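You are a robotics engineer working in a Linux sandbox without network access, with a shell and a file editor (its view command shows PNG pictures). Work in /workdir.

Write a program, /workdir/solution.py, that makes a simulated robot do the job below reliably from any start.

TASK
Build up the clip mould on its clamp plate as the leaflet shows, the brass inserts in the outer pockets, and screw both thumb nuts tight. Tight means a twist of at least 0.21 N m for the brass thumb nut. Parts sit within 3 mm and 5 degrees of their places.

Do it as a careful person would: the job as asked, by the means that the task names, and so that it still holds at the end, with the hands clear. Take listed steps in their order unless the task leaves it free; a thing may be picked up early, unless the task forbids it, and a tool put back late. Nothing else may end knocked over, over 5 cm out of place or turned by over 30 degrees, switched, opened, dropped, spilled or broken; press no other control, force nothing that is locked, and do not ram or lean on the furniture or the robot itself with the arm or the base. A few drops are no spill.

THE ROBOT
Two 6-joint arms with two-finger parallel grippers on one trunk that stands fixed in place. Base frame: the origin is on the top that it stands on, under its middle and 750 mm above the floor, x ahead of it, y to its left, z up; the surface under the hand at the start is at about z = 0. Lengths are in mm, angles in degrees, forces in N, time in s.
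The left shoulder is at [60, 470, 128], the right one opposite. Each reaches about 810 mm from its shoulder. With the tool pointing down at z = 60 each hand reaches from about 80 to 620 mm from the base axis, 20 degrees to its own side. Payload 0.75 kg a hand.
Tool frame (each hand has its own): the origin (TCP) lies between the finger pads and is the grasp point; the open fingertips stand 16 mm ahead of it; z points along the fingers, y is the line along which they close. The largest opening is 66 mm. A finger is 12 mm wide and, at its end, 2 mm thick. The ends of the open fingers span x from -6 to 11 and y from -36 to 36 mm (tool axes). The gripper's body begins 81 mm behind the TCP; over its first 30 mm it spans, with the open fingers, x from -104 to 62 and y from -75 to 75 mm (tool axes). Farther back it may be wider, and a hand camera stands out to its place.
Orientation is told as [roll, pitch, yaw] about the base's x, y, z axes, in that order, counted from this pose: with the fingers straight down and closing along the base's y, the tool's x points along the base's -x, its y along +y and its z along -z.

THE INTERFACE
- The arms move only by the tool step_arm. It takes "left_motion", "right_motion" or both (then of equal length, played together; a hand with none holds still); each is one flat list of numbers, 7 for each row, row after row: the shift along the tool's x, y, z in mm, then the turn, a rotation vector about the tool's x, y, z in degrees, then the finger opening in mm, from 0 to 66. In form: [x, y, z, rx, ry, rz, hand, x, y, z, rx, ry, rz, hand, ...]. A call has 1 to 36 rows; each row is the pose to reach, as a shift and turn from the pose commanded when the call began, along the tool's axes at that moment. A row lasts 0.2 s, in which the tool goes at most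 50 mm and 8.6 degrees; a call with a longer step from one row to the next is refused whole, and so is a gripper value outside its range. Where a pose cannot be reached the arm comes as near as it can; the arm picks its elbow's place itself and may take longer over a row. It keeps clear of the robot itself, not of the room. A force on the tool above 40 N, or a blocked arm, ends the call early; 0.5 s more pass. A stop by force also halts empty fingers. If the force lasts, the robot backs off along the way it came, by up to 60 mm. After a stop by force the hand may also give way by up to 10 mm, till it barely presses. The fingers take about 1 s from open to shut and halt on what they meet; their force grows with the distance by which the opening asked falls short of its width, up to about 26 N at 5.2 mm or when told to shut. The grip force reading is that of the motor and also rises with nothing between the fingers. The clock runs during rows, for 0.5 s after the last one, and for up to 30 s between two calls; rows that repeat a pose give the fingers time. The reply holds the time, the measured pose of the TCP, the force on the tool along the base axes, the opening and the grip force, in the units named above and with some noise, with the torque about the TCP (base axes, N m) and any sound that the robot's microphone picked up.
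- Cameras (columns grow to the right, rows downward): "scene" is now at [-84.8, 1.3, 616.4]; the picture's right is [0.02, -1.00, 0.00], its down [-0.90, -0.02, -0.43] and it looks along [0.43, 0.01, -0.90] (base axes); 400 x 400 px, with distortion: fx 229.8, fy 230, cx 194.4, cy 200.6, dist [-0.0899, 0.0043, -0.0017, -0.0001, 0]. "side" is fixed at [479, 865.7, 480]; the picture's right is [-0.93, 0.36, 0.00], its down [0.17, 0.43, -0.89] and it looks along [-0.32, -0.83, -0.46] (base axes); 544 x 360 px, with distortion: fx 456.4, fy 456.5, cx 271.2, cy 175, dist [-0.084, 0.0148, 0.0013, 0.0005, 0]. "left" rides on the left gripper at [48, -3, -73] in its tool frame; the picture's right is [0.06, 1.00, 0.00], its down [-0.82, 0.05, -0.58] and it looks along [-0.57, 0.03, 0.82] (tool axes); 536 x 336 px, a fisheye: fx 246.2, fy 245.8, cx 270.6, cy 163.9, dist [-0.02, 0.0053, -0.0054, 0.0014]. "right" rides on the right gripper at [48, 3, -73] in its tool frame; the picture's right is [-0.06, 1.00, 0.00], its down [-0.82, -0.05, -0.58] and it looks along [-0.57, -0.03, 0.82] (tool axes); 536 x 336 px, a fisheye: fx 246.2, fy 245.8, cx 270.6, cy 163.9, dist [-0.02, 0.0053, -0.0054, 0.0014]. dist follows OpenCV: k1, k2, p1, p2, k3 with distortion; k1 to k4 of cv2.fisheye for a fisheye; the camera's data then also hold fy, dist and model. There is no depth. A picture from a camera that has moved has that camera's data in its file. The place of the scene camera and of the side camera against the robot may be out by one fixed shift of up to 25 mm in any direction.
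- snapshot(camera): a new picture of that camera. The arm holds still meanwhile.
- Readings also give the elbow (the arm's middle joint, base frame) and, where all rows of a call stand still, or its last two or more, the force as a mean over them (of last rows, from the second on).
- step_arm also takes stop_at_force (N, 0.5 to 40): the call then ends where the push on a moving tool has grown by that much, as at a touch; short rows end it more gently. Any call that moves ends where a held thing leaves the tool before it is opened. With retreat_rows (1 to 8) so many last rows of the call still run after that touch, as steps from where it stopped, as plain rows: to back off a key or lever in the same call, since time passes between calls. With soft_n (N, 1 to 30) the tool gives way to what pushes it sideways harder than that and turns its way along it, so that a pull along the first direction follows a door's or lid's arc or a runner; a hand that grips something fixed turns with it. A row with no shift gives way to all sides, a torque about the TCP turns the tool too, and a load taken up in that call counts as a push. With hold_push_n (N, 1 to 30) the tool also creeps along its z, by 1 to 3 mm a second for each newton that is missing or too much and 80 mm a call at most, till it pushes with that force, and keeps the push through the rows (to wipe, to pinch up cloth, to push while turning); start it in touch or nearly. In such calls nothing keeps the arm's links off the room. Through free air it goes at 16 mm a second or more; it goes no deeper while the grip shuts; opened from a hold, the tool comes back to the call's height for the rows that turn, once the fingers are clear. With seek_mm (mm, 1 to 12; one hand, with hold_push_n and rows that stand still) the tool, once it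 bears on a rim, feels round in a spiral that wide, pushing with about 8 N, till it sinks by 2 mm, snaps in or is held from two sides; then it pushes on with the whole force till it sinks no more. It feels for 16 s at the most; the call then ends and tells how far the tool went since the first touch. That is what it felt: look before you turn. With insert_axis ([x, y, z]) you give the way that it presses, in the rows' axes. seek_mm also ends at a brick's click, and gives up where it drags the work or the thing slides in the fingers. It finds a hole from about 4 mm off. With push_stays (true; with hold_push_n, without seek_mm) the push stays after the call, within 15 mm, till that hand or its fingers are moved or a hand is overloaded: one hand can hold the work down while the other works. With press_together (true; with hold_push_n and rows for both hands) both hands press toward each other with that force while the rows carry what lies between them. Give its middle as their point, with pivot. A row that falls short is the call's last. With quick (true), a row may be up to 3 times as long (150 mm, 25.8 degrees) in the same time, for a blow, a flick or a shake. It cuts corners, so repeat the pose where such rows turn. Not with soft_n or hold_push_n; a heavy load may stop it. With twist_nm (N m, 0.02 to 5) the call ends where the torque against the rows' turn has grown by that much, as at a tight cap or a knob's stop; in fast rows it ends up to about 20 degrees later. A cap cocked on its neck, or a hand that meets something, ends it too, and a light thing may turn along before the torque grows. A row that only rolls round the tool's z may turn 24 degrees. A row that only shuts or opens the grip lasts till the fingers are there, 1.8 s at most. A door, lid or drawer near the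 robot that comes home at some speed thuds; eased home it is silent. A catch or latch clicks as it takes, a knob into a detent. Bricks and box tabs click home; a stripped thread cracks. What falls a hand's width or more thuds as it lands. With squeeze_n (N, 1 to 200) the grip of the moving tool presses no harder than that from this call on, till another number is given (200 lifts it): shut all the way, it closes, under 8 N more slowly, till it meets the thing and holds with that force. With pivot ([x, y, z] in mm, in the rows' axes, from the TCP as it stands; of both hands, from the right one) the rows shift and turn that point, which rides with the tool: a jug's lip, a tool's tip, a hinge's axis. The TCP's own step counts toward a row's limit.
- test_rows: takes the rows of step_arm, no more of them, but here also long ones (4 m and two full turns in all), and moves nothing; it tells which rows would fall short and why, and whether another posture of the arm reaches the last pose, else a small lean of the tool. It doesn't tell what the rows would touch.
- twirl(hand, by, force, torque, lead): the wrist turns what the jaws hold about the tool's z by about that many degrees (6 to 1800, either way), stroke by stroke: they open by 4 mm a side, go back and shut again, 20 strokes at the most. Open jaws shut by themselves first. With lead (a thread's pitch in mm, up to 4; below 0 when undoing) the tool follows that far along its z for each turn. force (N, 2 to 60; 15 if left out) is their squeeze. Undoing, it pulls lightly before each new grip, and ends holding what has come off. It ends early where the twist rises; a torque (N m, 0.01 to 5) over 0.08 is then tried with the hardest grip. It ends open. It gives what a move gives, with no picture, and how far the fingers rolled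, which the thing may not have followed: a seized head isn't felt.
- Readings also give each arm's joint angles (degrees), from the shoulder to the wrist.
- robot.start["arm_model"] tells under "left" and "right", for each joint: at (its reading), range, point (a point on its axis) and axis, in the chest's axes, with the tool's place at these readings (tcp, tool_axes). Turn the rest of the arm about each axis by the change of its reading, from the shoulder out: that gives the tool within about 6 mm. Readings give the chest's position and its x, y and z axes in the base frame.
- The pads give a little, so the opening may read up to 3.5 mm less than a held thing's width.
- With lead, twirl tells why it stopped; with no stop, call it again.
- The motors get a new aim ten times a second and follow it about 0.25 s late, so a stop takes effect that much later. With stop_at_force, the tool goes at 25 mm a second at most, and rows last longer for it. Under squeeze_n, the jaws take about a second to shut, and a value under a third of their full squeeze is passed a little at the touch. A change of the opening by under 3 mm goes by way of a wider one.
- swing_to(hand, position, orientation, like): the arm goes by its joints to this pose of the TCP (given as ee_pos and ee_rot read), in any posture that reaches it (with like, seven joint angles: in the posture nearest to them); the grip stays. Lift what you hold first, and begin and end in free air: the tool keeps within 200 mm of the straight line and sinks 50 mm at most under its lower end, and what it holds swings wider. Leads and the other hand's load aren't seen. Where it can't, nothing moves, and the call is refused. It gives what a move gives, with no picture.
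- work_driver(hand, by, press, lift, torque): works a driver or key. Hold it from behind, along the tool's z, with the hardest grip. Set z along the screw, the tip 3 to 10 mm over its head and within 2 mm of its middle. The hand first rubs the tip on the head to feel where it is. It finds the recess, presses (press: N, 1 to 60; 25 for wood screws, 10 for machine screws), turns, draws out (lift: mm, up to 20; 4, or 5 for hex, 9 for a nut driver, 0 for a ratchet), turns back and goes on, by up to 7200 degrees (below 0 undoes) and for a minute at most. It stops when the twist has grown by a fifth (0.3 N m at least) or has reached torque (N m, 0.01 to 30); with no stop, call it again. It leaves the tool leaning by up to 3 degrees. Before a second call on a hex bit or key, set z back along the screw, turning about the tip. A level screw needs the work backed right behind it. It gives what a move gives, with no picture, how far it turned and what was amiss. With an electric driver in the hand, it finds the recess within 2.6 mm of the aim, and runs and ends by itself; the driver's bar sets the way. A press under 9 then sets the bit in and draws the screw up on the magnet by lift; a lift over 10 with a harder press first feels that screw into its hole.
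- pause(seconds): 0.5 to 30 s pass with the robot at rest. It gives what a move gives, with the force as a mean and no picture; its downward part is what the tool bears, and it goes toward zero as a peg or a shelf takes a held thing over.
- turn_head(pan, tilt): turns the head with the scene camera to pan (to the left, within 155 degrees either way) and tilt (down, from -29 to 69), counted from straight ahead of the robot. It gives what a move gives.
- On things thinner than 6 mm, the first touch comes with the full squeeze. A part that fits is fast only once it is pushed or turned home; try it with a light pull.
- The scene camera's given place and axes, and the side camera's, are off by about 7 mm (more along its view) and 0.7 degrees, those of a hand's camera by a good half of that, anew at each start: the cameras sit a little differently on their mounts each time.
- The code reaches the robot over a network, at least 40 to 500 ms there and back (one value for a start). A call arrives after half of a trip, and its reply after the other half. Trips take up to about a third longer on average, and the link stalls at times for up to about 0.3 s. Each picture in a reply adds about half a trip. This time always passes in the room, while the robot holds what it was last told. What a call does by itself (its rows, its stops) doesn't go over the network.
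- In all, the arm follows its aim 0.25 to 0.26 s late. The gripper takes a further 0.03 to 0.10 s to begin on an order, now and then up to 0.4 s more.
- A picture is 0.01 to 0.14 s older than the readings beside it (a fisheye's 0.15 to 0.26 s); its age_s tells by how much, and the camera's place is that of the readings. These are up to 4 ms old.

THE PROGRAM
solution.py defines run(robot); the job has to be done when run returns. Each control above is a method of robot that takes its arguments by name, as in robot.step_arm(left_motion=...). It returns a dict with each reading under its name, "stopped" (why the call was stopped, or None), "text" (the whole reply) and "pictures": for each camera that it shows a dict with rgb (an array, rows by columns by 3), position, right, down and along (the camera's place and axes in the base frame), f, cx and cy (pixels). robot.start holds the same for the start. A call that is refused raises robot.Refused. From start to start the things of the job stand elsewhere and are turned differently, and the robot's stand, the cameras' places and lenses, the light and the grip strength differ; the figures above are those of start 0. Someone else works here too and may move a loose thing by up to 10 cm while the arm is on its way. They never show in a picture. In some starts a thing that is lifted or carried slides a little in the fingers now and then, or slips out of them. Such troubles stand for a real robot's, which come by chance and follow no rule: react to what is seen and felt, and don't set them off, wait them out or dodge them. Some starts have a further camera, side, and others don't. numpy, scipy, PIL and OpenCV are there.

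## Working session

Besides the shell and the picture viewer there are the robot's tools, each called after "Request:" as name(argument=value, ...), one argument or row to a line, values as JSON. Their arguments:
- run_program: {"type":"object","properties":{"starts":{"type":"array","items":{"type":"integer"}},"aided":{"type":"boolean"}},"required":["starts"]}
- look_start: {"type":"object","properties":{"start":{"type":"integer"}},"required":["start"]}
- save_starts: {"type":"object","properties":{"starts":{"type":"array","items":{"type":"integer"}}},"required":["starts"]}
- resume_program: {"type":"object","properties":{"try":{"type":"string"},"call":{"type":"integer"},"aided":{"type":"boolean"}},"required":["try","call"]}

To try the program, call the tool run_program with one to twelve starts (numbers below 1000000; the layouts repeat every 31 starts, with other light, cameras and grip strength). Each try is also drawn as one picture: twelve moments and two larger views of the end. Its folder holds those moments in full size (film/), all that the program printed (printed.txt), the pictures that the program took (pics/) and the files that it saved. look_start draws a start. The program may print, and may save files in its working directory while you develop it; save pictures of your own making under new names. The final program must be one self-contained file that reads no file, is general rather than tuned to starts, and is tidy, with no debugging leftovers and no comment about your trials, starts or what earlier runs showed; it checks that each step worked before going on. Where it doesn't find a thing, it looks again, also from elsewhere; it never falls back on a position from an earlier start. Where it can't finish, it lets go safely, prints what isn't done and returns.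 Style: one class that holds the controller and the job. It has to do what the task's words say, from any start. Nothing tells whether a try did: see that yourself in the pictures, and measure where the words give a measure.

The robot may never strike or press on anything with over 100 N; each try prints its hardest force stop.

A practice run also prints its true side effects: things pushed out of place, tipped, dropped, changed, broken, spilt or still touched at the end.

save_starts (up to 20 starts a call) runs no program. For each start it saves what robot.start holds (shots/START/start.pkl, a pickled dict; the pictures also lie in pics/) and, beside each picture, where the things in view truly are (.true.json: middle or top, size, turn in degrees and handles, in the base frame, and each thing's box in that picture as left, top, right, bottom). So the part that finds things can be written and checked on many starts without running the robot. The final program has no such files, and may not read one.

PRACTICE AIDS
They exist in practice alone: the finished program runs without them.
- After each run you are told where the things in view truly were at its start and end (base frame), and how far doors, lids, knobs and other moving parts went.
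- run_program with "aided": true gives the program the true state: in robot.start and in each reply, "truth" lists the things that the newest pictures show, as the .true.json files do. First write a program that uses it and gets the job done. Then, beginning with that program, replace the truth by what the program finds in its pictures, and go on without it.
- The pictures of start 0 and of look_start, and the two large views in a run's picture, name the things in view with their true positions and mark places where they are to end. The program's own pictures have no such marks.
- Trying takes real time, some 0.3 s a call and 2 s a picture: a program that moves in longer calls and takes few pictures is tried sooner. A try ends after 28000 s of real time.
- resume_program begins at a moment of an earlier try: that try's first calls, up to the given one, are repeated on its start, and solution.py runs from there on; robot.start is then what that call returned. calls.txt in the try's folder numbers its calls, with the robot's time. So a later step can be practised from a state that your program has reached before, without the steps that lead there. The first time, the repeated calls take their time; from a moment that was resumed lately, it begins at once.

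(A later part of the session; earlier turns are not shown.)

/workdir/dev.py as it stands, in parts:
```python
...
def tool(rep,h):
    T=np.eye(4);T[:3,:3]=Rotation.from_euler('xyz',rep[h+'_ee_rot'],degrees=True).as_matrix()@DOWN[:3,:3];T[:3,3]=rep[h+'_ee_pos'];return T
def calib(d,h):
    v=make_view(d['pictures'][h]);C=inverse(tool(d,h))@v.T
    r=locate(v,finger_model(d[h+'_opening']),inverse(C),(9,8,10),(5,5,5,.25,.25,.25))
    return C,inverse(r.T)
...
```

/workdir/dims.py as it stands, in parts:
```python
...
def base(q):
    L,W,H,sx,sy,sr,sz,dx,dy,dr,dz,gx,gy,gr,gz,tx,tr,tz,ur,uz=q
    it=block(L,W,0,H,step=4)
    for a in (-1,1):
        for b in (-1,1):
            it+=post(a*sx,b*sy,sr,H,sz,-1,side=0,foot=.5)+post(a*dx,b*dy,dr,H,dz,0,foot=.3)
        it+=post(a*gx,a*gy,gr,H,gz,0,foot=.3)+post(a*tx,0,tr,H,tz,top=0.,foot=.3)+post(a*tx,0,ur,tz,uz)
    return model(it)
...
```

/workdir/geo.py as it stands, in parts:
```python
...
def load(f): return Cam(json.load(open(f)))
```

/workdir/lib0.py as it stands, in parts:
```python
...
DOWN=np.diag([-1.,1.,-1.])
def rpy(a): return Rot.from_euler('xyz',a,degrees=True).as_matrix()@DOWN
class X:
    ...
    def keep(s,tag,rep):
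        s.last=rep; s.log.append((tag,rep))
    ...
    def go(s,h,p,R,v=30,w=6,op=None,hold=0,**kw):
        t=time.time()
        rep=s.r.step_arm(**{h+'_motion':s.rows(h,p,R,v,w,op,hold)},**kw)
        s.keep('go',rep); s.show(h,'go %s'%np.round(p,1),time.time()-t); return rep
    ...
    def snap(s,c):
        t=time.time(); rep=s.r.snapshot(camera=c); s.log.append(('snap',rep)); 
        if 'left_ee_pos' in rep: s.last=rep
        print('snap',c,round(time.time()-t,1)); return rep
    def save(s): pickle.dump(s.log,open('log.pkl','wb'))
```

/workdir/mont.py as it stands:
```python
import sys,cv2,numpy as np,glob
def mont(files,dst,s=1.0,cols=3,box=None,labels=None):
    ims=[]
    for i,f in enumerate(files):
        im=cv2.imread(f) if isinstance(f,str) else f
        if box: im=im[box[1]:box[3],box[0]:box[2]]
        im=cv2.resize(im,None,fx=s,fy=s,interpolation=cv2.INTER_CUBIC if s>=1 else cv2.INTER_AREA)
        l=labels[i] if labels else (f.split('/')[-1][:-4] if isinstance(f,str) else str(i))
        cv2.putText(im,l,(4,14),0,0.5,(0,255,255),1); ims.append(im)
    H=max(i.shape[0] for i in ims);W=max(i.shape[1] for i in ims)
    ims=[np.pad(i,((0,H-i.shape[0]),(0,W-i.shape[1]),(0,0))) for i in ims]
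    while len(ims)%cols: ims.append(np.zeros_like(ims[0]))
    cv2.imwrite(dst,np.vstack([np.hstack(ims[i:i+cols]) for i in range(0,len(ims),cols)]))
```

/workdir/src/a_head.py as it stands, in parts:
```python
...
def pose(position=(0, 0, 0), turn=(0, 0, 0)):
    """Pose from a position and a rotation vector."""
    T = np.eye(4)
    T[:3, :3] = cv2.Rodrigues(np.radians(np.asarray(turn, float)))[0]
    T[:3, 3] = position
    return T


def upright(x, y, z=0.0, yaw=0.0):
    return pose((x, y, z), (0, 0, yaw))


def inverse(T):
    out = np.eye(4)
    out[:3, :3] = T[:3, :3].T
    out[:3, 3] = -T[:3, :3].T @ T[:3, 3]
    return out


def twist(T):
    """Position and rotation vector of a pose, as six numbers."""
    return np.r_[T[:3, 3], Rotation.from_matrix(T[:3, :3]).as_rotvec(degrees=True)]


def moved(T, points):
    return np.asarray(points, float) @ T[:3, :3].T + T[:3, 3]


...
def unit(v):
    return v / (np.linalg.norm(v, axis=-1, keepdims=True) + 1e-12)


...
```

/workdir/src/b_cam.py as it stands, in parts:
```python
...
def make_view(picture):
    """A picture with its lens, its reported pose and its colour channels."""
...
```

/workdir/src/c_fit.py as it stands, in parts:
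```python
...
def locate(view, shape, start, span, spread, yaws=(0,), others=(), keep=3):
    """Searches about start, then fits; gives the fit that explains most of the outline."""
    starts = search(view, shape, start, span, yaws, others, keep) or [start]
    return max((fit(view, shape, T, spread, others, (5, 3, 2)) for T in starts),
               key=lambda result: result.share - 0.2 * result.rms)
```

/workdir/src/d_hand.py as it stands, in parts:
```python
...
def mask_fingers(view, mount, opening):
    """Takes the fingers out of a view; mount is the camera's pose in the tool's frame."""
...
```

View /workdir/v/a.png

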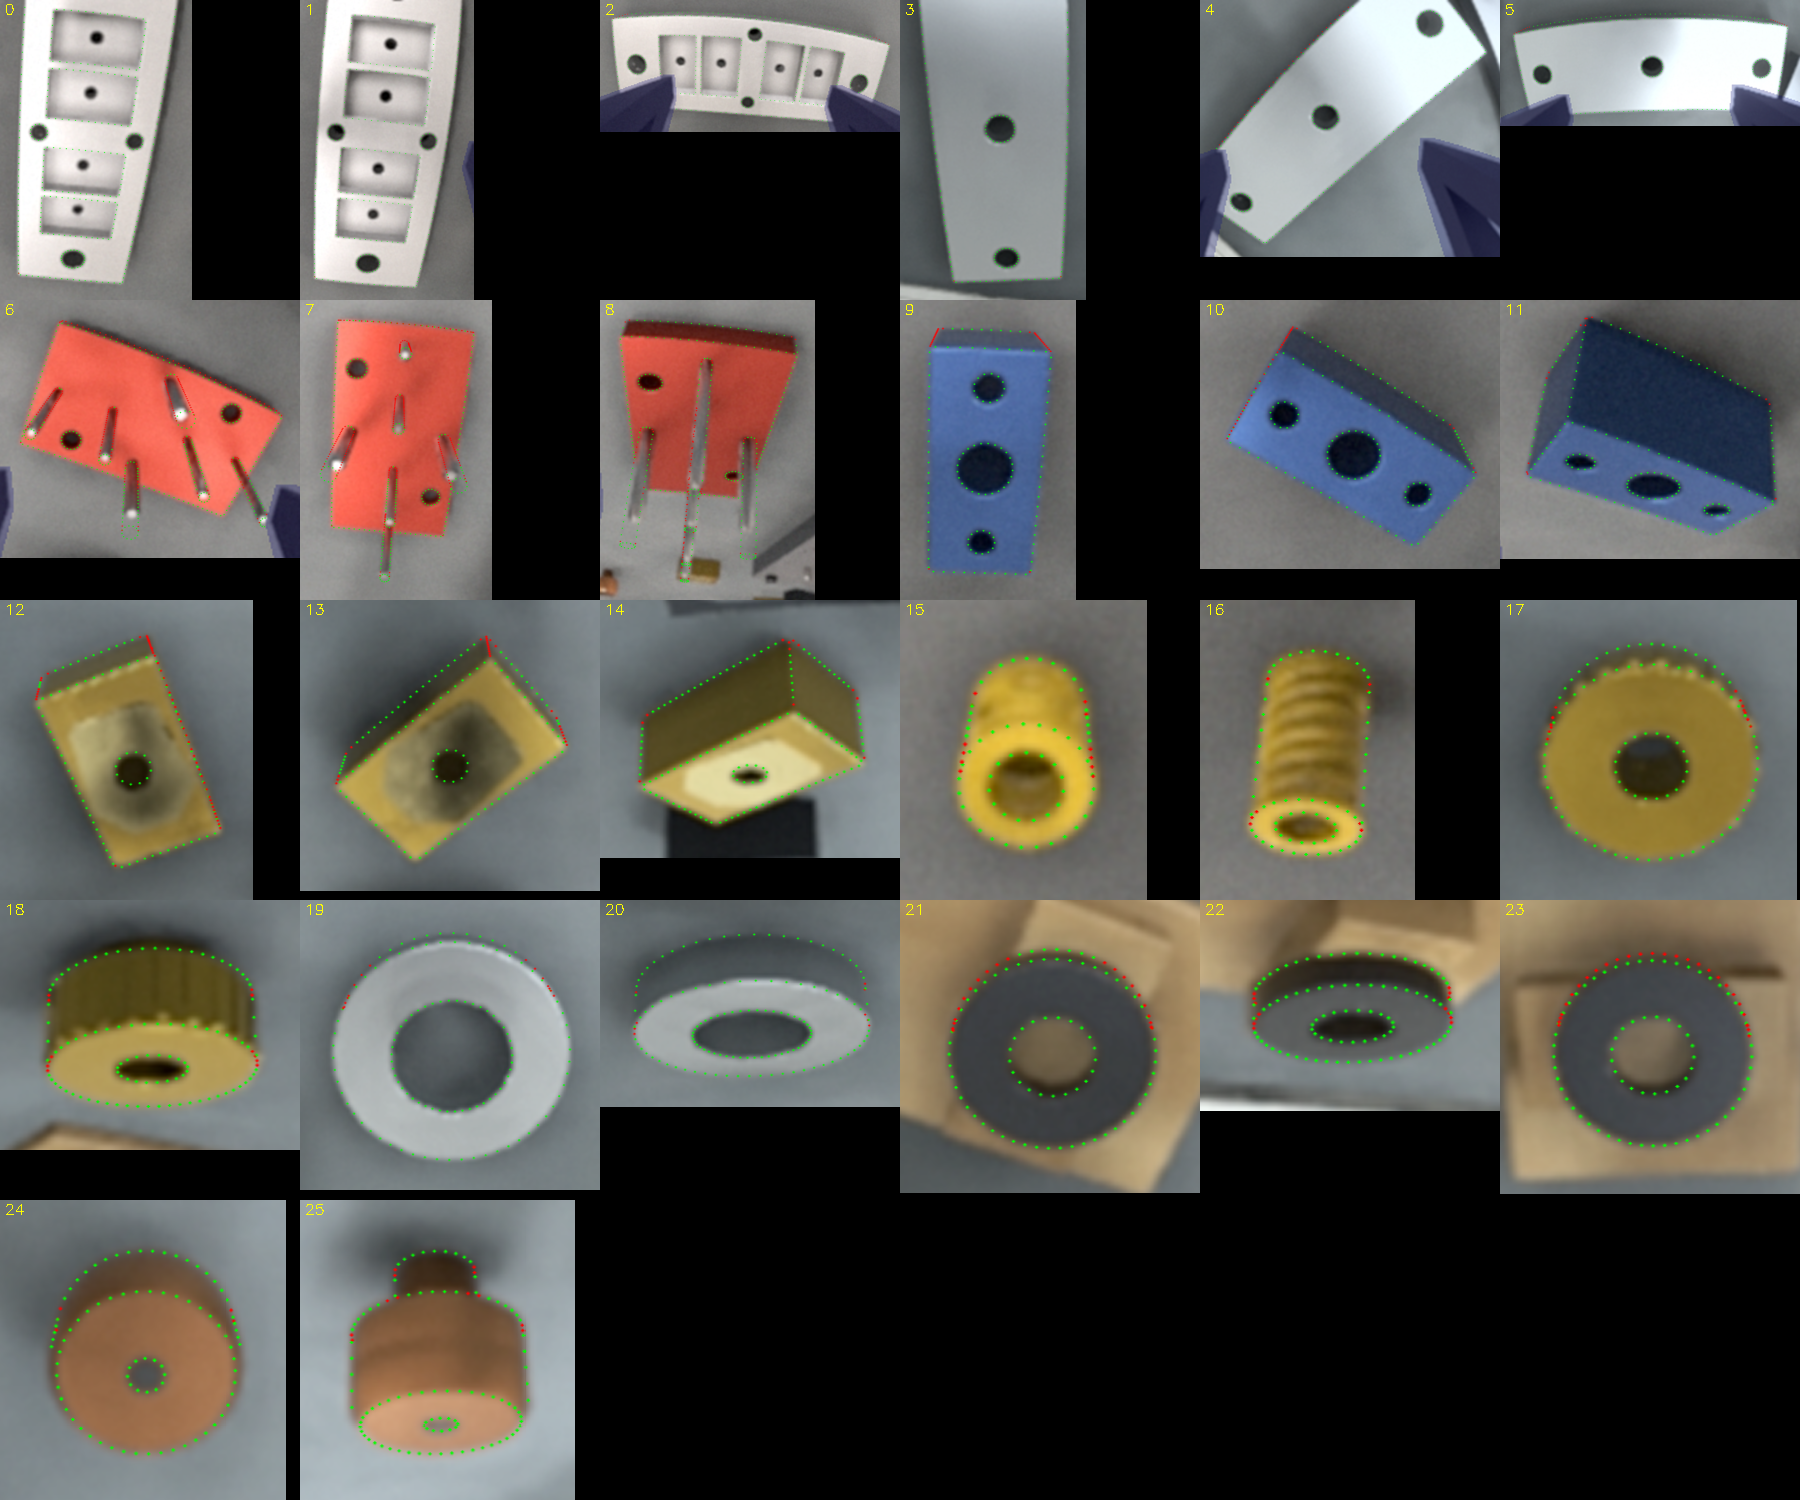

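```bash
cd /workdir; cat lib0.py > solution.py; cat >> solution.py <<'E'
def run(robot):
    x=X(robot); t0=time.time(); print('begin',t0)
    x.go('left',[250,400,260],rpy([0,0,0]),v=45)
    h='right'
    x.go(h,[270,-20,165],rpy([0,0,0]),hold=2)
    def raw(rows,tag,snap=True):
        out=[]
        for r in rows: out+=[*map(float,r),66.]
        rep=robot.step_arm(right_motion=out); x.keep(tag,rep); x.log[-1]=(tag,dict(rep,rows=rows))
        if snap: x.snap(h)
    Z=[0]*6
    for i in range(4): raw([Z]*3,'hold',i%3==0)
    for ax in range(3):
        for sg,n in ((1,6),(-1,10),(1,4)):
            for i in range(n):
                d=[0]*6; d[ax]=sg*1.5
                raw([d],'step',i%2==1)
    for ax in (3,4,5):
        for sg,n in ((1,2),(-1,4),(1,2)):
            for i in range(n):
                d=[0]*6; d[ax]=sg*1.0
                raw([d],'rot',i%2==1)
    print(robot.test_rows(right_motion=[0,0,0,0,0,0,66, 0,300,0,0,0,0,66]))
    print(robot.test_rows(right_motion=[0,0,0,0,0,0,66, 0,-30,0,0,0,0,66]))
    x.save(); print('end',time.time())
E
```

```text
(no output)
```

Request:
run_program(
  starts=[0,1,8],
)

```text
start 0: the program ran to its end; ended at 80 s after 136 calls; force stops 0; side effects: none; picture: runs/006_start0/film.png
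truly, at the start (base frame, mm): blue spacer block middle [246.0, 312.0, 17.0], turned 83.0 degrees; yellow return spring middle [374.0, 81.0, 12.0], turned 87.0 degrees; thick black washer middle [442.0, -217.0, 16.0], turned -94.0 degrees; blue spacer block middle [117.0, 246.0, 17.0], turned 73.0 degrees; yellow return spring middle [192.0, 393.0, 12.0], turned -96.0 degrees; thick black washer middle [436.0, -320.0, 16.0], turned -94.0 degrees; red ejector plate middle [129.0, 45.0, 29.0], turned 103.0 degrees; pocketed core plate middle [368.0, 326.0, 9.0], turned -86.0 degrees; brass core insert middle [181.0, -133.0, 8.0], turned -84.0 degrees; black core insert middle [308.0, -179.0, 8.0], turned -106.0 degrees; black core insert middle [266.0, -273.0, 8.0], turned -105.0 degrees; brass core insert middle [290.0, -225.0, 8.0], turned -70.0 degrees; cavity cover plate middle [402.0, -75.0, 11.0], turned -166.0 degrees; copper sprue bush middle [108.0, -202.0, 12.0], turned -5.0 degrees; steel locating ring middle [450.0, -414.0, 5.0], turned 18.0 degrees; brass thumb nut middle [344.0, -357.0, 9.0], turned -36.0 degrees
truly, at the end (base frame, mm): blue spacer block middle [246.0, 312.0, 17.0], turned 83.0 degrees; yellow return spring middle [374.0, 81.0, 12.0], turned 87.0 degrees; thick black washer middle [442.0, -217.0, 16.0], turned -94.0 degrees; blue spacer block middle [117.0, 246.0, 17.0], turned 73.0 degrees; yellow return spring middle [192.0, 393.0, 12.0], turned -96.0 degrees; thick black washer middle [436.0, -320.0, 16.0], turned -94.0 degrees; red ejector plate middle [129.0, 45.0, 29.0], turned 103.0 degrees; pocketed core plate middle [368.0, 326.0, 9.0], turned -86.0 degrees; brass core insert middle [181.0, -133.0, 8.0], turned -84.0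 degrees; black core insert middle [308.0, -179.0, 8.0], turned -106.0 degrees; black core insert middle [266.0, -273.0, 8.0], turned -105.0 degrees; brass core insert middle [290.0, -225.0, 8.0], turned -70.0 degrees; cavity cover plate middle [402.0, -75.0, 11.0], turned -166.0 degrees; copper sprue bush middle [108.0, -202.0, 12.0], turned -5.0 degrees; steel locating ring middle [450.0, -414.0, 5.0], turned 18.0 degrees; brass thumb nut middle [344.0, -357.0, 9.0], turned -36.0 degrees
begin 1798028221.226394
2.0 left go [250 400 260] -> [250.2, 398.2, 259.4] [-0.6, -0.1, 0.0] F[5.6, -1.4, 4.2] op 65.9 g 0.2 st None pics [] 1.4s
4.2 right go [270 -20 165] -> [268.9, -20.2, 167.0] [0.3, -0.3, -0.1] F[0.1, -0.1, 2.5] op 65.9 g 0.0 st None pics [] 1.7s
snap right 1.7
snap right 1.2
snap right 1.5
snap right 1.1
snap right 1.2
snap right 1.2
snap right 0.8
snap right 1.0
snap right 1.1
snap right 1.1
snap right 1.0
snap right 1.2
snap right 0.9
snap right 1.2
snap right 1.3
snap right 1.0
snap right 1.1
snap right 1.4
snap right 1.1
snap right 1.0
snap right 1.1
snap right 0.8
snap right 0.9
snap right 1.0
snap right 1.1
snap right 1.0
snap right 1.3
snap right 1.1
snap right 1.2
snap right 1.4
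snap right 1.0
snap right 1.2
snap right 1.4
snap right 1.2
snap right 1.1
snap right 1.1
snap right 1.0
snap right 0.9
snap right 2.5
snap right 1.1
snap right 1.0
snap right 1.1
snap right 0.9
snap right 1.1
{'stopped': None, 'text': 'right hand would fall short: row 2 (row 2: the arm is stretched; short by 235.0 mm and 0.0 degrees; no clear posture reaches the last pose from here)', 'right hand would fall short': 'row 2 (row 2: the arm is stretched; short by 235.0 mm and 0.0 degrees; no clear posture reaches the last pose from here)', 'pictures': {}}
{'stopped': None, 'text': 'every row is in reach', 'every row is in reach': '', 'pictures': {}}
end 1798028331.4281795

start 1: the program ran to its end; ended at 110 s after 136 calls; force stops 0; side effects: none; picture: runs/006_start1/film.png
truly, at the start (base frame, mm): blue spacer block middle [147.0, 64.0, 17.0], turned 87.0 degrees; yellow return spring middle [104.0, 211.0, 12.0], turned -105.0 degrees; thick black washer middle [457.0, -192.0, 16.0], turned -88.0 degrees; blue spacer block middle [101.0, 161.0, 17.0], turned 75.0 degrees; yellow return spring middle [403.0, 140.0, 12.0], turned -140.0 degrees; thick black washer middle [462.0, -296.0, 16.0], turned -88.0 degrees; red ejector plate middle [321.0, 227.0, 29.0], turned 57.0 degrees; pocketed core plate middle [433.0, 406.0, 9.0], turned 60.0 degrees; brass core insert middle [246.0, -185.0, 8.0], turned -75.0 degrees; black core insert middle [383.0, -151.0, 8.0], turned -73.0 degrees; black core insert middle [129.0, -164.0, 8.0], turned 143.0 degrees; brass core insert middle [390.0, -291.0, 8.0], turned 83.0 degrees; cavity cover plate middle [423.0, 4.0, 11.0], turned -64.0 degrees; copper sprue bush middle [131.0, -65.0, 12.0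], turned -147.0 degrees; steel locating ring middle [383.0, -219.0, 5.0], turned 113.0 degrees; brass thumb nut middle [202.0, -259.0, 9.0], turned 126.0 degrees
truly, at the end (base frame, mm): blue spacer block middle [147.0, 64.0, 17.0], turned 87.0 degrees; yellow return spring middle [104.0, 211.0, 12.0], turned -105.0 degrees; thick black washer middle [457.0, -192.0, 16.0], turned -88.0 degrees; blue spacer block middle [101.0, 161.0, 17.0], turned 75.0 degrees; yellow return spring middle [403.0, 140.0, 12.0], turned -140.0 degrees; thick black washer middle [462.0, -296.0, 16.0], turned -88.0 degrees; red ejector plate middle [321.0, 227.0, 29.0], turned 57.0 degrees; pocketed core plate middle [433.0, 406.0, 9.0], turned 60.0 degrees; brass core insert middle [246.0, -185.0, 8.0], turned -75.0 degrees; black core insert middle [383.0, -151.0, 8.0], turned -73.0 degrees; black core insert middle [129.0, -164.0, 8.0], turned 143.0 degrees; brass core insert middle [390.0, -291.0, 8.0], turned 83.0 degrees; cavity cover plate middle [423.0, 4.0, 11.0], turned -64.0 degrees; copper sprue bush middle [131.0, -65.0, 12.0], turned -147.0 degrees; steel locating ring middle [383.0, -219.0, 5.0], turned 113.0 degrees; brass thumb nut middle [202.0, -259.0, 9.0], turned 126.0 degrees
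begin 1798028220.3442633
2.1 left go [250 400 260] -> [252.6, 397.1, 259.3] [-0.6, -0.3, 0.0] F[5.7, -2.2, 3.2] op 65.9 g 0.1 st None pics [] 1.6s
4.5 right go [270 -20 165] -> [270.1, -22.4, 169.0] [-0.2, -0.1, 0.0] F[-5.1, -11.4, -3.1] op 65.9 g 0.0 st None pics [] 1.8s
snap right 1.7
snap right 1.4
snap right 1.3
snap right 1.3
snap right 1.5
snap right 1.3
snap right 1.2
snap right 1.1
snap right 1.2
snap right 1.4
snap right 1.0
snap right 1.3
snap right 1.1
snap right 1.2
snap right 1.4
snap right 1.2
snap right 1.2
snap right 1.1
snap right 1.2
snap right 1.4
snap right 1.3
snap right 1.4
snap right 1.2
snap right 1.3
snap right 1.5
snap right 1.2
snap right 1.2
snap right 1.4
snap right 1.3
snap right 1.2
snap right 1.1
snap right 1.4
snap right 2.9
snap right 1.2
snap right 1.2
snap right 1.3
snap right 1.2
snap right 1.2
snap right 1.7
snap right 1.4
snap right 1.5
snap right 1.4
snap right 1.5
snap right 1.7
{'stopped': None, 'text': 'right hand would fall short: row 2 (row 2: the arm is stretched; short by 236.0 mm and 0.0 degrees; no clear posture reaches the last pose from here)', 'right hand would fall short': 'row 2 (row 2: the arm is stretched; short by 236.0 mm and 0.0 degrees; no clear posture reaches the last pose from here)', 'pictures': {}}
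{'stopped': None, 'text': 'every row is in reach', 'every row is in reach': '', 'pictures': {}}
end 1798028355.186047

start 8: the program ran to its end; ended at 84 s after 136 calls; force stops 0; side effects: none; picture: runs/006_start8/film.png
truly, at the start (base frame, mm): blue spacer block middle [420.0, 155.0, 17.0], turned -151.0 degrees; yellow return spring middle [223.0, 219.0, 12.0], turned -154.0 degrees; thick black washer middle [431.0, -163.0, 16.0], turned -98.0 degrees; blue spacer block middle [73.0, 143.0, 17.0], turned 128.0 degrees; yellow return spring middle [348.0, 189.0, 12.0], turned -6.0 degrees; thick black washer middle [417.0, -266.0, 16.0], turned -98.0 degrees; red ejector plate middle [140.0, 281.0, 29.0], turned 54.0 degrees; pocketed core plate middle [369.0, 333.0, 9.0], turned -87.0 degrees; brass core insert middle [105.0, -15.0, 8.0], turned -96.0 degrees; black core insert middle [301.0, -83.0, 8.0], turned -98.0 degrees; black core insert middle [194.0, -196.0, 8.0], turned -100.0 degrees; brass core insert middle [264.0, -194.0, 8.0], turned 159.0 degrees; cavity cover plate middle [319.0, 25.0, 11.0], turned 91.0 degrees; copper sprue bush middle [87.0, -225.0, 12.0], turned -134.0 degrees; steel locating ring middle [274.0, -311.0, 5.0], turned -118.0 degrees; brass thumb nut middle [170.0, -343.0, 9.0], turned 172.0 degrees
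truly, at the end (base frame, mm): blue spacer block middle [420.0, 155.0, 17.0], turned -151.0 degrees; yellow return spring middle [223.0, 219.0, 12.0], turned -154.0 degrees; thick black washer middle [431.0, -163.0, 16.0], turned -98.0 degrees; blue spacer block middle [73.0, 143.0, 17.0], turned 128.0 degrees; yellow return spring middle [348.0, 189.0, 12.0], turned -6.0 degrees; thick black washer middle [417.0, -266.0, 16.0], turned -98.0 degrees; red ejector plate middle [140.0, 281.0, 29.0], turned 54.0 degrees; pocketed core plate middle [369.0, 333.0, 9.0], turned -87.0 degrees; brass core insert middle [105.0, -15.0, 8.0], turned -96.0 degrees; black core insert middle [301.0, -83.0, 8.0], turned -98.0 degrees; black core insert middle [194.0, -196.0, 8.0], turned -100.0 degrees; brass core insert middle [264.0, -194.0, 8.0], turned 159.0 degrees; cavity cover plate middle [319.0, 25.0, 11.0], turned 91.0 degrees; copper sprue bush middle [87.0, -225.0, 12.0], turned -134.0 degrees; steel locating ring middle [274.0, -311.0, 5.0], turned -118.0 degrees; brass thumb nut middle [170.0, -343.0, 9.0], turned 172.0 degrees
begin 1798028219.762937
1.6 left go [250 400 260] -> [251.0, 396.3, 261.9] [-0.3, 0.1, -0.2] F[5.8, -2.3, 4.2] op 65.9 g 0.2 st None pics [] 1.2s
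3.6 right go [270 -20 165] -> [270.4, -21.9, 172.5] [0.5, -0.4, -0.1] F[-1.0, -1.4, 2.3] op 65.9 g 0.1 st None pics [] 1.6s
snap right 1.5
snap right 1.3
snap right 1.3
snap right 1.2
snap right 1.2
snap right 1.2
snap right 1.1
snap right 1.0
snap right 1.2
snap right 1.0
snap right 1.0
snap right 1.2
snap right 0.8
snap right 1.2
snap right 1.1
snap right 1.0
snap right 1.0
snap right 1.0
snap right 1.0
snap right 1.1
snap right 1.0
snap right 0.9
snap right 0.9
snap right 1.1
snap right 1.2
snap right 1.3
snap right 1.3
snap right 1.0
snap right 1.1
snap right 1.2
snap right 1.3
snap right 1.2
snap right 1.3
snap right 1.0
snap right 1.0
snap right 1.1
snap right 1.0
snap right 1.2
snap right 1.1
snap right 1.0
snap right 1.0
snap right 1.2
snap right 1.0
snap right 1.1
{'stopped': None, 'text': 'right hand would fall short: row 2 (row 2: the arm is stretched; short by 235.0 mm and 0.0 degrees; no clear posture reaches the last pose from here)', 'right hand would fall short': 'row 2 (row 2: the arm is stretched; short by 235.0 mm and 0.0 degrees; no clear posture reaches the last pose from here)', 'pictures': {}}
{'stopped': None, 'text': 'every row is in reach', 'every row is in reach': '', 'pictures': {}}
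end 1798028335.8077407
```

```bash
cd /workdir; grep -h -E "begin|^end" runs/00[678]*/printed.txt
```

```text
begin 1798028221.226394
end 1798028331.4281795
begin 1798028220.3442633
end 1798028355.186047
begin 1798028219.762937
end 1798028335.8077407
```

```bash
cd /workdir; cat > an1.py <<'E'
from dims import *
import sys
BQ=[214,90.5,14,96,34,5.1,16,66,19,3,20,29,19,4,29,66,5.8,86,4.7,110]
def find_base(v,W,guess,span=35):
    best=None
    for ty in (-3,0,3):
        for tx in (-3,0,3):
            c=W.copy();c[:3,:3]=pose(turn=(tx,ty,0))[:3,:3]@c[:3,:3]
            r=locate(v,base(BQ),inverse(c)@guess,(span,span,8),(10,10,10,3,3,3),yaws=(-3,0,3),keep=1)
            if best is None or r.share>best.share: best=r
    return best
if __name__=='__main__':
  for run in sys.argv[1:]:
    L=pickle.load(open(f'runs/{run}/log.pkl','rb'));h='right'
    C,M=calib(L[0][1],h);cmd=np.eye(4);T=None
    for t,r in L[3:]:
        if t!='snap':
            x=r['rows'][-1];cmd=cmd@pose(x[:3],x[3:]);last=r;continue
        v=make_view(r['pictures'][h]);mask_fingers(v,M,66);read=v.T@inverse(C)
        if T is None:
            f=find_base(v,read@M,upright(270,0,0,90));T0=M@f.T;read0=read;print(twist(read@T0@upright(0,0,0,-90)),f.share)
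        else: f=fit(v,base(BQ),inverse(M)@inverse(read)@prev@M@T,(5,5,5,2,2,2))
        T=f.T;prev=read
        true=twist(T0@inverse(M@T));rd=twist(inverse(read0)@read)
        print('c',twist(cmd).round(1),'r',rd.round(2),'t-r',(true-rd).round(2),np.array(last['right_force']).round(0))
E
python3 an1.py 006_start0
```

```text
[261.22  -2.2    5.07  -0.19   1.34  -1.36] 0.8480456325129139
c [0. 0. 0. 0. 0. 0.] r [0. 0. 0. 0. 0. 0.] t-r [-0. -0. -0.  0.  0.  0.] [-0. -1.  1.]
c [0. 0. 0. 0. 0. 0.] r [ 0.2   0.36  0.5   0.05 -0.   -0.02] t-r [ 0.07  0.03  0.05  0.1   0.   -0.01] [ 0. -0.  1.]
c [3. 0. 0. 0. 0. 0.] r [1.23 0.56 1.01 0.07 0.02 0.05] t-r [-0.08  0.19 -0.25  0.1  -0.04  0.01] [1. 1. 2.]
c [6. 0. 0. 0. 0. 0.] r [2.76 1.16 1.21 0.13 0.04 0.07] t-r [-0.03 -0.09 -0.17  0.02 -0.03 -0.  ] [2. 6. 2.]
c [9. 0. 0. 0. 0. 0.] r [6.03 1.16 2.88 0.44 0.16 0.07] t-r [-0.25 -0.08 -0.05 -0.04  0.02  0.05] [2. 2. 1.]
c [6. 0. 0. 0. 0. 0.] r [6.14 1.03 2.99 0.46 0.17 0.06] t-r [ 0.1   0.15 -0.03 -0.04  0.02  0.  ] [-1. -1. -1.]
c [3. 0. 0. 0. 0. 0.] r [ 2.98 -0.13  1.82  0.5   0.2   0.1 ] t-r [ 0.63 -0.03  0.38 -0.01  0.04 -0.02] [ -5. -10.  -6.]
c [0. 0. 0. 0. 0. 0.] r [ 0.42 -0.53  0.25  0.29  0.09  0.07] t-r [0.35 0.5  0.15 0.13 0.05 0.  ] [ -6. -11.  -5.]
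c [-3.  0.  0.  0.  0.  0.] r [-2.13  0.21 -1.15  0.21  0.06  0.04] t-r [ 0.16  0.01  0.1   0.03 -0.03  0.01] [ -7. -11.  -4.]
c [-6.  0.  0.  0.  0.  0.] r [-4.32  0.04 -1.53  0.22  0.07 -0.01] t-r [ 0.18  0.24  0.09  0.1  -0.02  0.07] [ -6. -10.  -4.]
c [-3.  0.  0.  0.  0.  0.] r [-4.51  0.04 -1.43  0.22  0.07 -0.  ] t-r [ 0.09  0.06  0.11  0.05 -0.05  0.04] [-0. -1.  1.]
c [0. 0. 0. 0. 0. 0.] r [-2.8   0.4   0.72  0.37  0.15  0.03] t-r [-0.1   0.02 -0.37  0.06 -0.1   0.02] [3. 5. 3.]
c [0. 3. 0. 0. 0. 0.] r [-2.49  1.92 -0.82  0.2   0.08  0.04] t-r [ 0.22 -0.41  0.49  0.1  -0.03  0.02] [ -6. -12.  -4.]
c [0. 6. 0. 0. 0. 0.] r [-2.32  5.1  -1.33  0.2   0.06  0.06] t-r [ 0.32 -0.29  0.43  0.09 -0.    0.04] [ -5. -12.  -4.]
c [0. 9. 0. 0. 0. 0.] r [-2.42  7.11 -1.51  0.18  0.06  0.08] t-r [-0.08  0.1   0.16  0.05 -0.    0.01] [ -6. -12.  -5.]
c [0. 6. 0. 0. 0. 0.] r [-2.03  6.68  0.52  0.37  0.12  0.06] t-r [-0.15  0.43 -0.35  0.05 -0.02  0.03] [3. 5. 3.]
c [0. 3. 0. 0. 0. 0.] r [-1.13  4.47  6.4   0.98  0.41  0.06] t-r [ 0.16  0.32 -0.59 -0.05 -0.04  0.02] [4. 9. 3.]
c [0. 0. 0. 0. 0. 0.] r [-0.63  2.05 12.07  1.6   0.7   0.05] t-r [ 0.46  0.18 -0.45 -0.02 -0.05 -0.02] [ 5. 12.  3.]
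c [ 0. -3.  0.  0.  0.  0.] r [-0.41  0.11 15.76  1.93  0.86  0.05] t-r [ 0.79 -0.12 -0.05 -0.04  0.01 -0.05] [ 7. 14.  3.]
c [ 0. -6.  0.  0.  0.  0.] r [-0.83 -3.72 14.94  1.9   0.85  0.02] t-r [ 0.73  0.59 -0.14  0.07 -0.01 -0.04] [ 7. 14.  2.]
c [ 0. -3.  0.  0.  0.  0.] r [-1.15 -2.83 13.3   1.68  0.77  0.02] t-r [ 0.8  -0.48  0.38  0.08  0.   -0.01] [-2. -4. -4.]
c [0. 0. 0. 0. 0. 0.] r [-2.1  -0.51  6.3   0.98  0.44  0.04] t-r [ 0.33 -0.13  0.43  0.05 -0.02 -0.02] [-3. -8. -4.]
c [0. 0. 3. 0. 0. 0.] r [-2.44  0.26  6.14  0.77  0.34  0.03] t-r [ 0.45 -0.03 -0.1   0.03 -0.06 -0.03] [2. 3. 1.]
c [0. 0. 6. 0. 0. 0.] r [-2.23  0.37 10.03  0.76  0.32  0.01] t-r [ 0.5  -0.13 -0.33  0.02 -0.07 -0.01] [3. 8. 2.]
c [0. 0. 9. 0. 0. 0.] r [-2.28  0.62 12.21  0.65  0.28 -0.  ] t-r [ 0.41 -0.17 -0.14  0.02 -0.02 -0.02] [3. 6. 4.]
c [0. 0. 6. 0. 0. 0.] r [-1.8  -0.27 12.39  0.94  0.42  0.01] t-r [ 0.66 -0.33 -0.11 -0.02 -0.07 -0.02] [-2. -5. -3.]
c [0. 0. 3. 0. 0. 0.] r [-1.85 -0.17 10.27  0.88  0.39  0.  ] t-r [ 0.51 -0.01 -0.12  0.01 -0.07 -0.02] [-1. -3. -2.]
c [0. 0. 0. 0. 0. 0.] r [-1.43 -0.85  7.73  1.1   0.49  0.01] t-r [ 0.34  0.04  0.12 -0.03 -0.07 -0.01] [-3. -6. -4.]
c [ 0.  0. -3.  0.  0.  0.] r [-1.47 -0.8   4.22  1.07  0.47  0.01] t-r [ 0.07  0.16  0.17  0.04  0.03 -0.01] [-4. -9. -4.]
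c [ 0.  0. -6.  0.  0.  0.] r [-1.85 -0.5   0.1   0.99  0.43  0.03] t-r [ 0.25  0.13  0.41  0.07  0.03 -0.02] [-4. -7. -4.]
c [ 0.  0. -3.  0.  0.  0.] r [-2.04  0.55  0.3   0.65  0.28  0.02] t-r [ 0.13 -0.03 -0.44  0.12  0.    0.01] [3. 7. 4.]
c [0. 0. 0. 0. 0. 0.] r [-2.12  0.55  2.31  0.65  0.28  0.02] t-r [ 0.05  0.06  0.13  0.02  0.03 -0.  ] [3. 7. 4.]
c [0. 0. 0. 2. 0. 0.] r [-3.05 -1.75 -1.39  2.08 -0.04  0.  ] t-r [ 0.35  0.04  0.12 -0.11 -0.04 -0.01] [ -5. -12.  -4.]
c [0. 0. 0. 0. 0. 0.] r [-2.34  2.06  7.39  1.13  0.17 -0.05] t-r [ 0.37 -0.36 -1.2   0.02 -0.06  0.02] [4. 9. 4.]
c [ 0.  0.  0. -2.  0.  0.] r [-1.67  1.84 15.3  -0.09  0.83 -0.12] t-r [ 0.84 -0.13  0.16  0.16 -0.08 -0.03] [ 6. 14.  3.]
c [0. 0. 0. 0. 0. 0.] r [-1.9  -1.4   8.04  0.93  0.6  -0.16] t-r [ 0.36  0.27  0.9  -0.09 -0.13 -0.01] [-3. -6. -4.]
c [ 0.  0.  0.  0.  2. -0.] r [ 0.78 -0.84  0.82  0.38  2.16 -0.17] t-r [ 0.71  0.09  0.91  0.11 -0.3  -0.  ] [ -5. -10.  -5.]
c [ 0.  0.  0. -0.  0.  0.] r [-2.54  0.81  0.87  0.31  0.45 -0.25] t-r [ 0.38 -0.25 -0.1   0.02  0.04  0.05] [2. 6. 3.]
c [ 0.  0.  0.  0. -2.  0.] r [-2.6   0.67  8.02  1.06 -1.21 -0.19] t-r [ 0.34 -0.05 -0.1   0.04  0.09 -0.06] [4. 6. 1.]
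c [ 0.  0.  0. -0.  0.  0.] r [-0.14 -0.01  3.9   0.97 -0.04 -0.17] t-r [ 0.16  0.47  2.03  0.01 -0.07 -0.03] [-4. -9. -4.]
c [ 0.  0.  0.  0. -0.  2.] r [-0.23  0.17  3.57  0.87  0.16  1.71] t-r [ 0.07 -0.01  0.14  0.03 -0.05 -0.17] [ 0.  1. -0.]
c [ 0.  0.  0. -0.  0.  0.] r [-0.25  0.52  3.78  0.74  0.4   0.26] t-r [ 0.16 -0.07 -0.05  0.03 -0.01  0.03] [0. 1. 1.]
c [ 0.  0.  0. -0.  0. -2.] r [-0.79 -0.27  4.11  0.96  0.32 -1.9 ] t-r [ 0.78 -0.36 -0.18 -0.02 -0.19  0.05] [-2. -6. -2.]
c [ 0.  0.  0. -0.  0.  0.] r [-0.85  0.68  3.63  0.65  0.2  -0.39] t-r [ 0.1   0.05  0.11  0.06  0.07 -0.07] [1. 3. 1.]
```

```bash
cd /workdir; cat > src/e_kin.py <<'E'

# ---------------------------------------------------------------- arm kinematics

JOINTS = [0, 1, 3, 4, 5, 6]


def arm_chain(description, chest):
    home = np.eye(4)
    home[:3, :3] = Rotation.from_matrix(np.array(description["tool_axes"]).T).as_matrix()
    home[:3, 3] = np.add(description["tcp"], chest)
    pick = {key: np.array(description[key], float)[JOINTS] for key in ("at", "range", "point", "axis")}
    return Record(at=pick["at"], limits=pick["range"], points=pick["point"] + chest, axes=unit(pick["axis"]), home=home)


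def forward(chain, q):
    """The tool's pose at joint angles q, and how it moves (base axes, mm and degrees) per degree of each."""
    T, axes, points = np.eye(4), [], []
    for point, axis, angle in zip(chain.points, chain.axes, q - chain.at):
        axes.append(T[:3, :3] @ axis)
        points.append(moved(T, point))
        turn = pose(turn=axis * angle)
        turn[:3, 3] = point - turn[:3, :3] @ point
        T = T @ turn
    T = T @ chain.home
    return T, np.c_[np.radians(np.cross(axes, T[:3, 3] - np.array(points))), axes].T


def solve(chain, goal, q):
    """Joint angles near q that put the tool at goal, and how far they fall short."""
    q, scale = np.array(q, float), np.array([1, 1, 1, 4, 4, 4])
    for _ in range(40):
        T, J = forward(chain, q)
        miss = np.r_[goal[:3, 3] - T[:3, 3], twist(goal @ inverse(T))[3:]] * scale
        if np.abs(miss).max() < 0.005:
            break
        J = J * scale[:, None]
        step = np.linalg.solve(J.T @ J + 0.01 * np.eye(6), J.T @ miss)
        q += step * min(1, 20 / np.abs(step).max())
    return q, np.linalg.norm(miss)

E
cat > an2.py <<'E'
from dev import *
for run in sys.argv[1:]:
    L=pickle.load(open(f'runs/{run}/log.pkl','rb'));h='right';d=L[0][1]
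    ch=arm_chain(d['arm_model'][h],(0,0,128.))
    # commanded pose: start command unknown ~ upright; replay
    r0=tool(d,h); g=pose((270,-20,165))@DOWN
    c0=pose(r0[:3,3]+(0,0,0))@DOWN
    cmd=c0@inverse(r0)@g;prev=None
    for t,r in L[3:]:
        if t=='snap': continue
        x=r['rows'][-1];cmd=cmd@pose(x[:3],x[3:])
        qr=np.array(r[h+'_joint angles'])[JOINTS];T=tool(r,h)
        q,_=solve(ch,T,qr);qc,_=solve(ch,cmd,qr);J=forward(ch,q)[1]
        tau=J.T@np.r_[np.array(r[h+'_force'])*180/np.pi/1000,r[h+'_ft_torque']]
        if prev is not None: print('dq',(q-prev).round(2),'e',(qc-q).round(2),'tau',tau.round(1))
        else: print(q-qr)
        prev=q
E
python3 an2.py 006_start0 | head -50
```

```text
[-0.05 -0.02 -0.08 -0.01  0.01  0.  ]
dq [ 0.02  0.01  0.02 -0.   -0.03  0.02] e [-0.16  0.25 -0.25 -0.09 -0.26 -0.16] tau [-0.5 -0.5 -0.3 -0.2  0.1 -0. ]
dq [ 0.02  0.04 -0.04 -0.04  0.08  0.02] e [-0.18  0.2  -0.22 -0.05 -0.34 -0.18] tau [-0.3 -0.7 -0.1 -0.1  0.4  0. ]
dq [ 0.    0.02  0.    0.   -0.02 -0.1 ] e [-0.19  0.18 -0.22 -0.05 -0.32 -0.09] tau [-0.2 -0.6 -0.2 -0.1  0.2 -0. ]
dq [ 0.01 -0.01  0.06 -0.   -0.04  0.11] e [-0.04  0.04 -0.02 -0.06 -0.37 -0.04] tau [-0.2 -0.8 -0.6 -0.  -0.1 -0. ]
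dq [ 0.13  0.03 -0.05 -0.    0.02  0.13] e [-0.02 -0.15  0.28 -0.06 -0.49 -0.02] tau [-0.1 -1.1 -1.  -0.  -0.2 -0. ]
dq [ 0.11 -0.1   0.24 -0.   -0.14  0.11] e [ 0.03 -0.2   0.29 -0.06 -0.45  0.04] tau [-0.  -0.8 -0.9  0.  -0.4 -0. ]
dq [ 0.08  0.09 -0.13 -0.04  0.13  0.08] e [ 0.11 -0.44  0.68 -0.02 -0.68  0.11] tau [ 0.4 -0.8 -1.9  0.2 -1.2 -0. ]
dq [ 0.17 -0.08  0.44  0.01 -0.13  0.17] e [ 0.1  -0.51  0.49 -0.03 -0.65  0.1 ] tau [ 0.2 -1.4 -2.4  0.1 -1.3 -0. ]
dq [ 0.23  0.06 -0.12 -0.04  0.15  0.33] e [ 0.03 -0.72  0.85  0.01 -0.9  -0.06] tau [-0.4 -0.4 -1.  -0.2 -0.7 -0.1]
dq [ 0.01 -0.03  0.07 -0.   -0.04 -0.09] e [-0.13 -0.54  0.54  0.01 -0.76 -0.13] tau [-0.2  0.2 -0.4 -0.1 -0.5 -0. ]
dq [-0.04  0.03 -0.04  0.09  0.04 -0.04] e [-0.26 -0.42  0.33 -0.08 -0.71 -0.25] tau [0.1 0.4 0.5 0.  0.2 0. ]
dq [-0.12 -0.04  0.09 -0.   -0.05 -0.02] e [-0.29 -0.23 -0.01 -0.07 -0.56 -0.39] tau [0.6 1.3 2.4 0.2 1.3 0. ]
dq [-0.25  0.02 -0.23 -0.    0.21 -0.25] e [-0.2  -0.1  -0.03 -0.07 -0.67 -0.3 ] tau [0.  2.2 3.6 0.  1.9 0.1]
dq [-0.12  0.03 -0.13 -0.    0.1  -0.12] e [-0.24  0.01 -0.15 -0.07 -0.66 -0.34] tau [0.1 0.8 2.9 0.  2.1 0. ]
dq [-0.17 -0.05 -0.19 -0.01  0.01 -0.27] e [-0.23  0.22 -0.22 -0.06 -0.57 -0.22] tau [0.3 1.6 3.6 0.1 2.2 0. ]
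dq [-0.06  0.06 -0.29 -0.09  0.19 -0.06] e [-0.33  0.31 -0.19  0.03 -0.66 -0.32] tau [ 0.6  1.5  3.5  0.2  2.2 -0. ]
dq [-0.16  0.31 -0.57  0.04  0.17 -0.16] e [-0.32  0.16  0.12 -0.01 -0.72 -0.32] tau [0.6 1.3 3.6 0.2 2.4 0. ]
dq [-0.19  0.14 -0.34  0.    0.2  -0.19] e [-0.29  0.18  0.19 -0.01 -0.82 -0.28] tau [0.3 1.5 3.9 0.1 2.6 0. ]
dq [-0.08  0.05 -0.03  0.   -0.02 -0.08] e [-0.37  0.29 -0.05 -0.01 -0.69 -0.36] tau [0.3 1.2 3.2 0.1 2.2 0. ]
dq [-0.03  0.03 -0.05  0.    0.02 -0.03] e [-0.18  0.1   0.27 -0.01 -0.82 -0.18] tau [0.  0.1 1.1 0.  1.  0. ]
dq [-0.   -0.    0.02  0.   -0.02  0.  ] e [-0.02 -0.06  0.52 -0.01 -0.9  -0.02] tau [-0.1 -0.3  0.1 -0.1  0.3 -0. ]
dq [ 0.03  0.07 -0.07 -0.04  0.1   0.03] e [ 0.11 -0.29  0.85  0.03 -1.1   0.11] tau [-0.5 -1.3 -1.4 -0.2 -0.5 -0. ]
dq [ 0.16 -0.05  0.39  0.05 -0.2   0.16] e [ 0.1  -0.39  0.73 -0.02 -1.    0.1 ] tau [-0.1 -1.3 -1.9 -0.1 -0.9 -0. ]
dq [ 0.04 -0.01  0.05  0.   -0.04  0.04] e [ 0.14 -0.05  0.11 -0.02 -0.74  0.14] tau [-0.4 -0.3  1.  -0.2  1.  -0. ]
dq [ 0.09  0.16 -0.52 -0.01  0.13  0.09] e [ 0.12  0.13  0.07 -0.01 -0.64  0.12] tau [-0.   1.4  3.7 -0.   2.5 -0. ]
dq [ 0.01  0.3  -0.69 -0.    0.39  0.01] e [ 0.18  0.17  0.18 -0.01 -0.8   0.18] tau [-0.2  1.4  3.6 -0.1  2.4 -0. ]
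dq [ 0.19  0.34 -0.51 -0.    0.17  0.18] e [ 0.06  0.18  0.11 -0.01 -0.74  0.07] tau [-0.2  1.4  3.7 -0.1  2.5 -0. ]
dq [ 0.05  0.14 -0.2  -0.    0.06  0.15] e [ 0.08  0.39 -0.28 -0.01 -0.56 -0.02] tau [-0.1  1.2  3.6 -0.   2.6  0. ]
dq [ 0.01  0.42 -0.8  -0.    0.38  0.01] e [ 0.14  0.32 -0.08 -0.02 -0.69  0.05] tau [0.1 1.7 3.8 0.  2.5 0. ]
dq [ 0.02  0.01 -0.   -0.   -0.01  0.02] e [ 0.06 -0.04  0.52 -0.01 -0.92 -0.04] tau [-0.3 -1.1 -0.9 -0.2 -0.1 -0. ]
dq [-0.01  0.05  0.29  0.01 -0.11 -0.1 ] e [-0.01 -0.44  0.82 -0.02 -1.05 -0.  ] tau [-0.2 -1.3 -1.9 -0.1 -1.   0. ]
dq [ 0.   -0.    0.83  0.02 -0.38  0.01] e [-0.08 -0.78  0.56 -0.04 -0.91 -0.08] tau [-0.1 -1.3 -2.5 -0.1 -1.5 -0. ]
dq [-0.    0.02  0.25  0.01 -0.05 -0.  ] e [-0.16 -1.14  0.88 -0.04 -1.09 -0.15] tau [ 0.3 -1.  -2.6  0.1 -1.7 -0. ]
dq [ 0.01 -0.08  0.31 -0.04 -0.14  0.01] e [-0.24 -1.4   1.14 -0.   -1.18 -0.23] tau [-0.1 -1.3 -3.  -0.1 -1.9  0. ]
dq [-0.07 -0.    0.93  0.06 -0.35 -0.07] e [-0.24 -1.73  0.77 -0.06 -1.05 -0.23] tau [ 0.  -0.9 -3.2  0.  -2.3  0. ]
dq [-0.07 -0.04  0.43  0.01 -0.17 -0.07] e [-0.25 -2.03  0.89 -0.07 -1.1  -0.24] tau [ 0.  -0.9 -3.6  0.  -2.7  0. ]
dq [ 0.03 -0.02  0.42 -0.08 -0.22  0.03] e [-0.35 -2.34  1.02  0.02 -1.1  -0.34] tau [-0.3 -0.9 -3.9 -0.1 -2.9  0. ]
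dq [-0.21 -0.43  0.62  0.04 -0.28 -0.21] e [-0.22 -2.23  0.93 -0.02 -1.03 -0.21] tau [ 0.6 -0.5 -3.8  0.2 -3.   0. ]
dq [-0.05 -0.41  0.56 -0.   -0.16 -0.05] e [-0.24 -2.15  0.9  -0.02 -1.08 -0.23] tau [ 0.1 -0.4 -3.7  0.  -2.9  0. ]
dq [-0.01 -0.04  0.05 -0.   -0.01 -0.01] e [-0.16 -1.78  0.31 -0.02 -0.86 -0.15] tau [ 0.1  1.9  1.   0.  -0.2  0. ]
dq [-0.06 -0.08 -0.07  0.08 -0.02 -0.06] e [-0.03 -1.37 -0.15 -0.1  -0.62 -0.02] tau [-0.1  1.9  2.  -0.   0.6  0. ]
dq [ 0.04  0.03 -1.02 -0.06  0.4   0.05] e [ 0.   -1.07  0.32 -0.04 -0.81  0.  ] tau [-0.   1.6  2.4  0.   1.2 -0. ]
dq [ 0.03 -0.01 -0.41 -0.01  0.19  0.03] e [ 0.04 -0.73  0.18 -0.04 -0.79  0.05] tau [-0.1  1.8  2.9 -0.   1.5 -0. ]
dq [ 0.01 -0.01 -0.04  0.    0.05  0.01] e [ 0.03 -0.72  0.5  -0.04 -1.12  0.04] tau [-0.2  0.6  1.2 -0.1  0.8  0. ]
dq [-0.02 -0.01  0.03 -0.01 -0.25 -0.02] e [ 0.05 -0.71  0.76 -0.03 -1.16  0.06] tau [-0.1 -0.3 -0.8 -0.1 -0.4 -0. ]
dq [-0.    0.05  0.27  0.04 -0.4  -0.  ] e [ 0.05 -0.75  0.76 -0.07 -1.04  0.06] tau [ 0.1 -1.2 -2.2  0.  -1.2  0. ]
dq [ 0.04  0.01  0.33 -0.04 -0.25  0.04] e [ 0.01 -0.75  0.7  -0.03 -1.07  0.02] tau [ 0.1 -0.8 -2.2  0.  -1.5 -0. ]
dq [-0.01 -0.09  0.53 -0.   -0.44 -0.01] e [ 0.02 -0.65  0.44 -0.03 -0.91  0.03] tau [ 0.1 -1.2 -2.5  0.  -1.4 -0. ]
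dq [-0.01  0.06 -0.02  0.04 -0.13 -0.01] e [ 0.04 -0.69  0.73 -0.07 -1.06  0.04] tau [ 0.  -1.6 -2.4  0.  -1.2 -0. ]Exception ignored on flushing sys.stdout:
BrokenPipeError: [Errno 32] Broken pipe
```

```bash
cd /workdir; cat > exp_head.py <<'E'
import pickle,time
class X:
    def __init__(s,robot):
        s.r=robot;d=robot.start;s.log=[('start',None,None,d)];s.last=d;s.ch={};s.c={};s.op={}
        for h in ('left','right'):
            s.ch[h]=arm_chain(d['arm_model'][h],(0,0,128.));s.c[h]=s.q(h);s.op[h]=66.
            T=s.tool(h);s.c[h]=solve(s.ch[h],pose(T[:3,3]+(0,0,3))@DOWN,s.c[h])[0]
    def tool(s,h):
        rep=s.last;T=np.eye(4);T[:3,:3]=Rotation.from_euler('xyz',rep[h+'_ee_rot'],degrees=True).as_matrix()@DOWN[:3,:3];T[:3,3]=rep[h+'_ee_pos'];return T
    def q(s,h):
        q=np.array(s.last[h+'_joint angles'])[JOINTS];T,J=forward(s.ch[h],q);G=s.tool(h)
        m=np.r_[G[:3,3]-T[:3,3],twist(G@inverse(T))[3:]];w=1/np.array([.1,.1,.1,.06,.06,.06])
        J=J*w[:,None];return q+np.linalg.solve(J.T@J+np.eye(6)/.04**2,J.T@(m*w))
    def play(s,h,cs,tag='',**kw):
        B=inverse(forward(s.ch[h],s.c[h])[0]);rows=[]
        for c in cs: rows+=[*map(float,twist(B@forward(s.ch[h],c)[0])),float(s.op[h])]
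        s.last=s.r.step_arm(**{h+'_motion':rows},**kw);s.c[h]=np.array(cs[-1])
        s.log.append((tag,h,s.c[h].copy(),dict({k:v for k,v in s.last.items() if k!='truth'},q=s.q(h))))
    def go(s,h,G,hold=2,tag='go',v=45,**kw):
        A=forward(s.ch[h],s.c[h])[0];d=twist(inverse(A)@G);n=int(max(np.linalg.norm(d[:3])/v,np.linalg.norm(d[3:])/8))+1
        c=s.c[h];cs=[]
        for i in range(1,n+1): c=solve(s.ch[h],A@pose(d[:3]*i/n,d[3:]*i/n),c)[0];cs.append(c)
        s.play(h,cs+[c]*hold,tag,**kw)
    def snap(s,c):
        rep=s.r.snapshot(camera=c);s.log.append(('snap',c,None,rep));return rep
    def save(s): pickle.dump(s.log,open('log.pkl','wb'))
E
cat src/a_head.py src/e_kin.py exp_head.py > solution.py; cat >> solution.py <<'E'
def run(robot):
    x=X(robot)
    x.go('left',pose((250,400,260))@DOWN)
    h='right'
    for P in ((270,-40,165),(250,-300,100)):
        x.go(h,pose(P)@DOWN)
        for j in range(6):
            big=[1.5,3.5,2.5,2,2,2][j]
            for sg in (1,-1):
                for st in ([big,.3,.3,.1,.1,.1,.1,.6] if sg>0 else [big+.9,.1,.1,.1,.1,.3,.3,0,0]):
                    c=x.c[h].copy();c[j]+=sg*st*(-1 if j in(1,2) else 1);x.play(h,[c]*2,f'j{j} {sg*st*(-1 if j in(1,2) else 1)}')
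    x.save()
E
```

```text
(no output)
```

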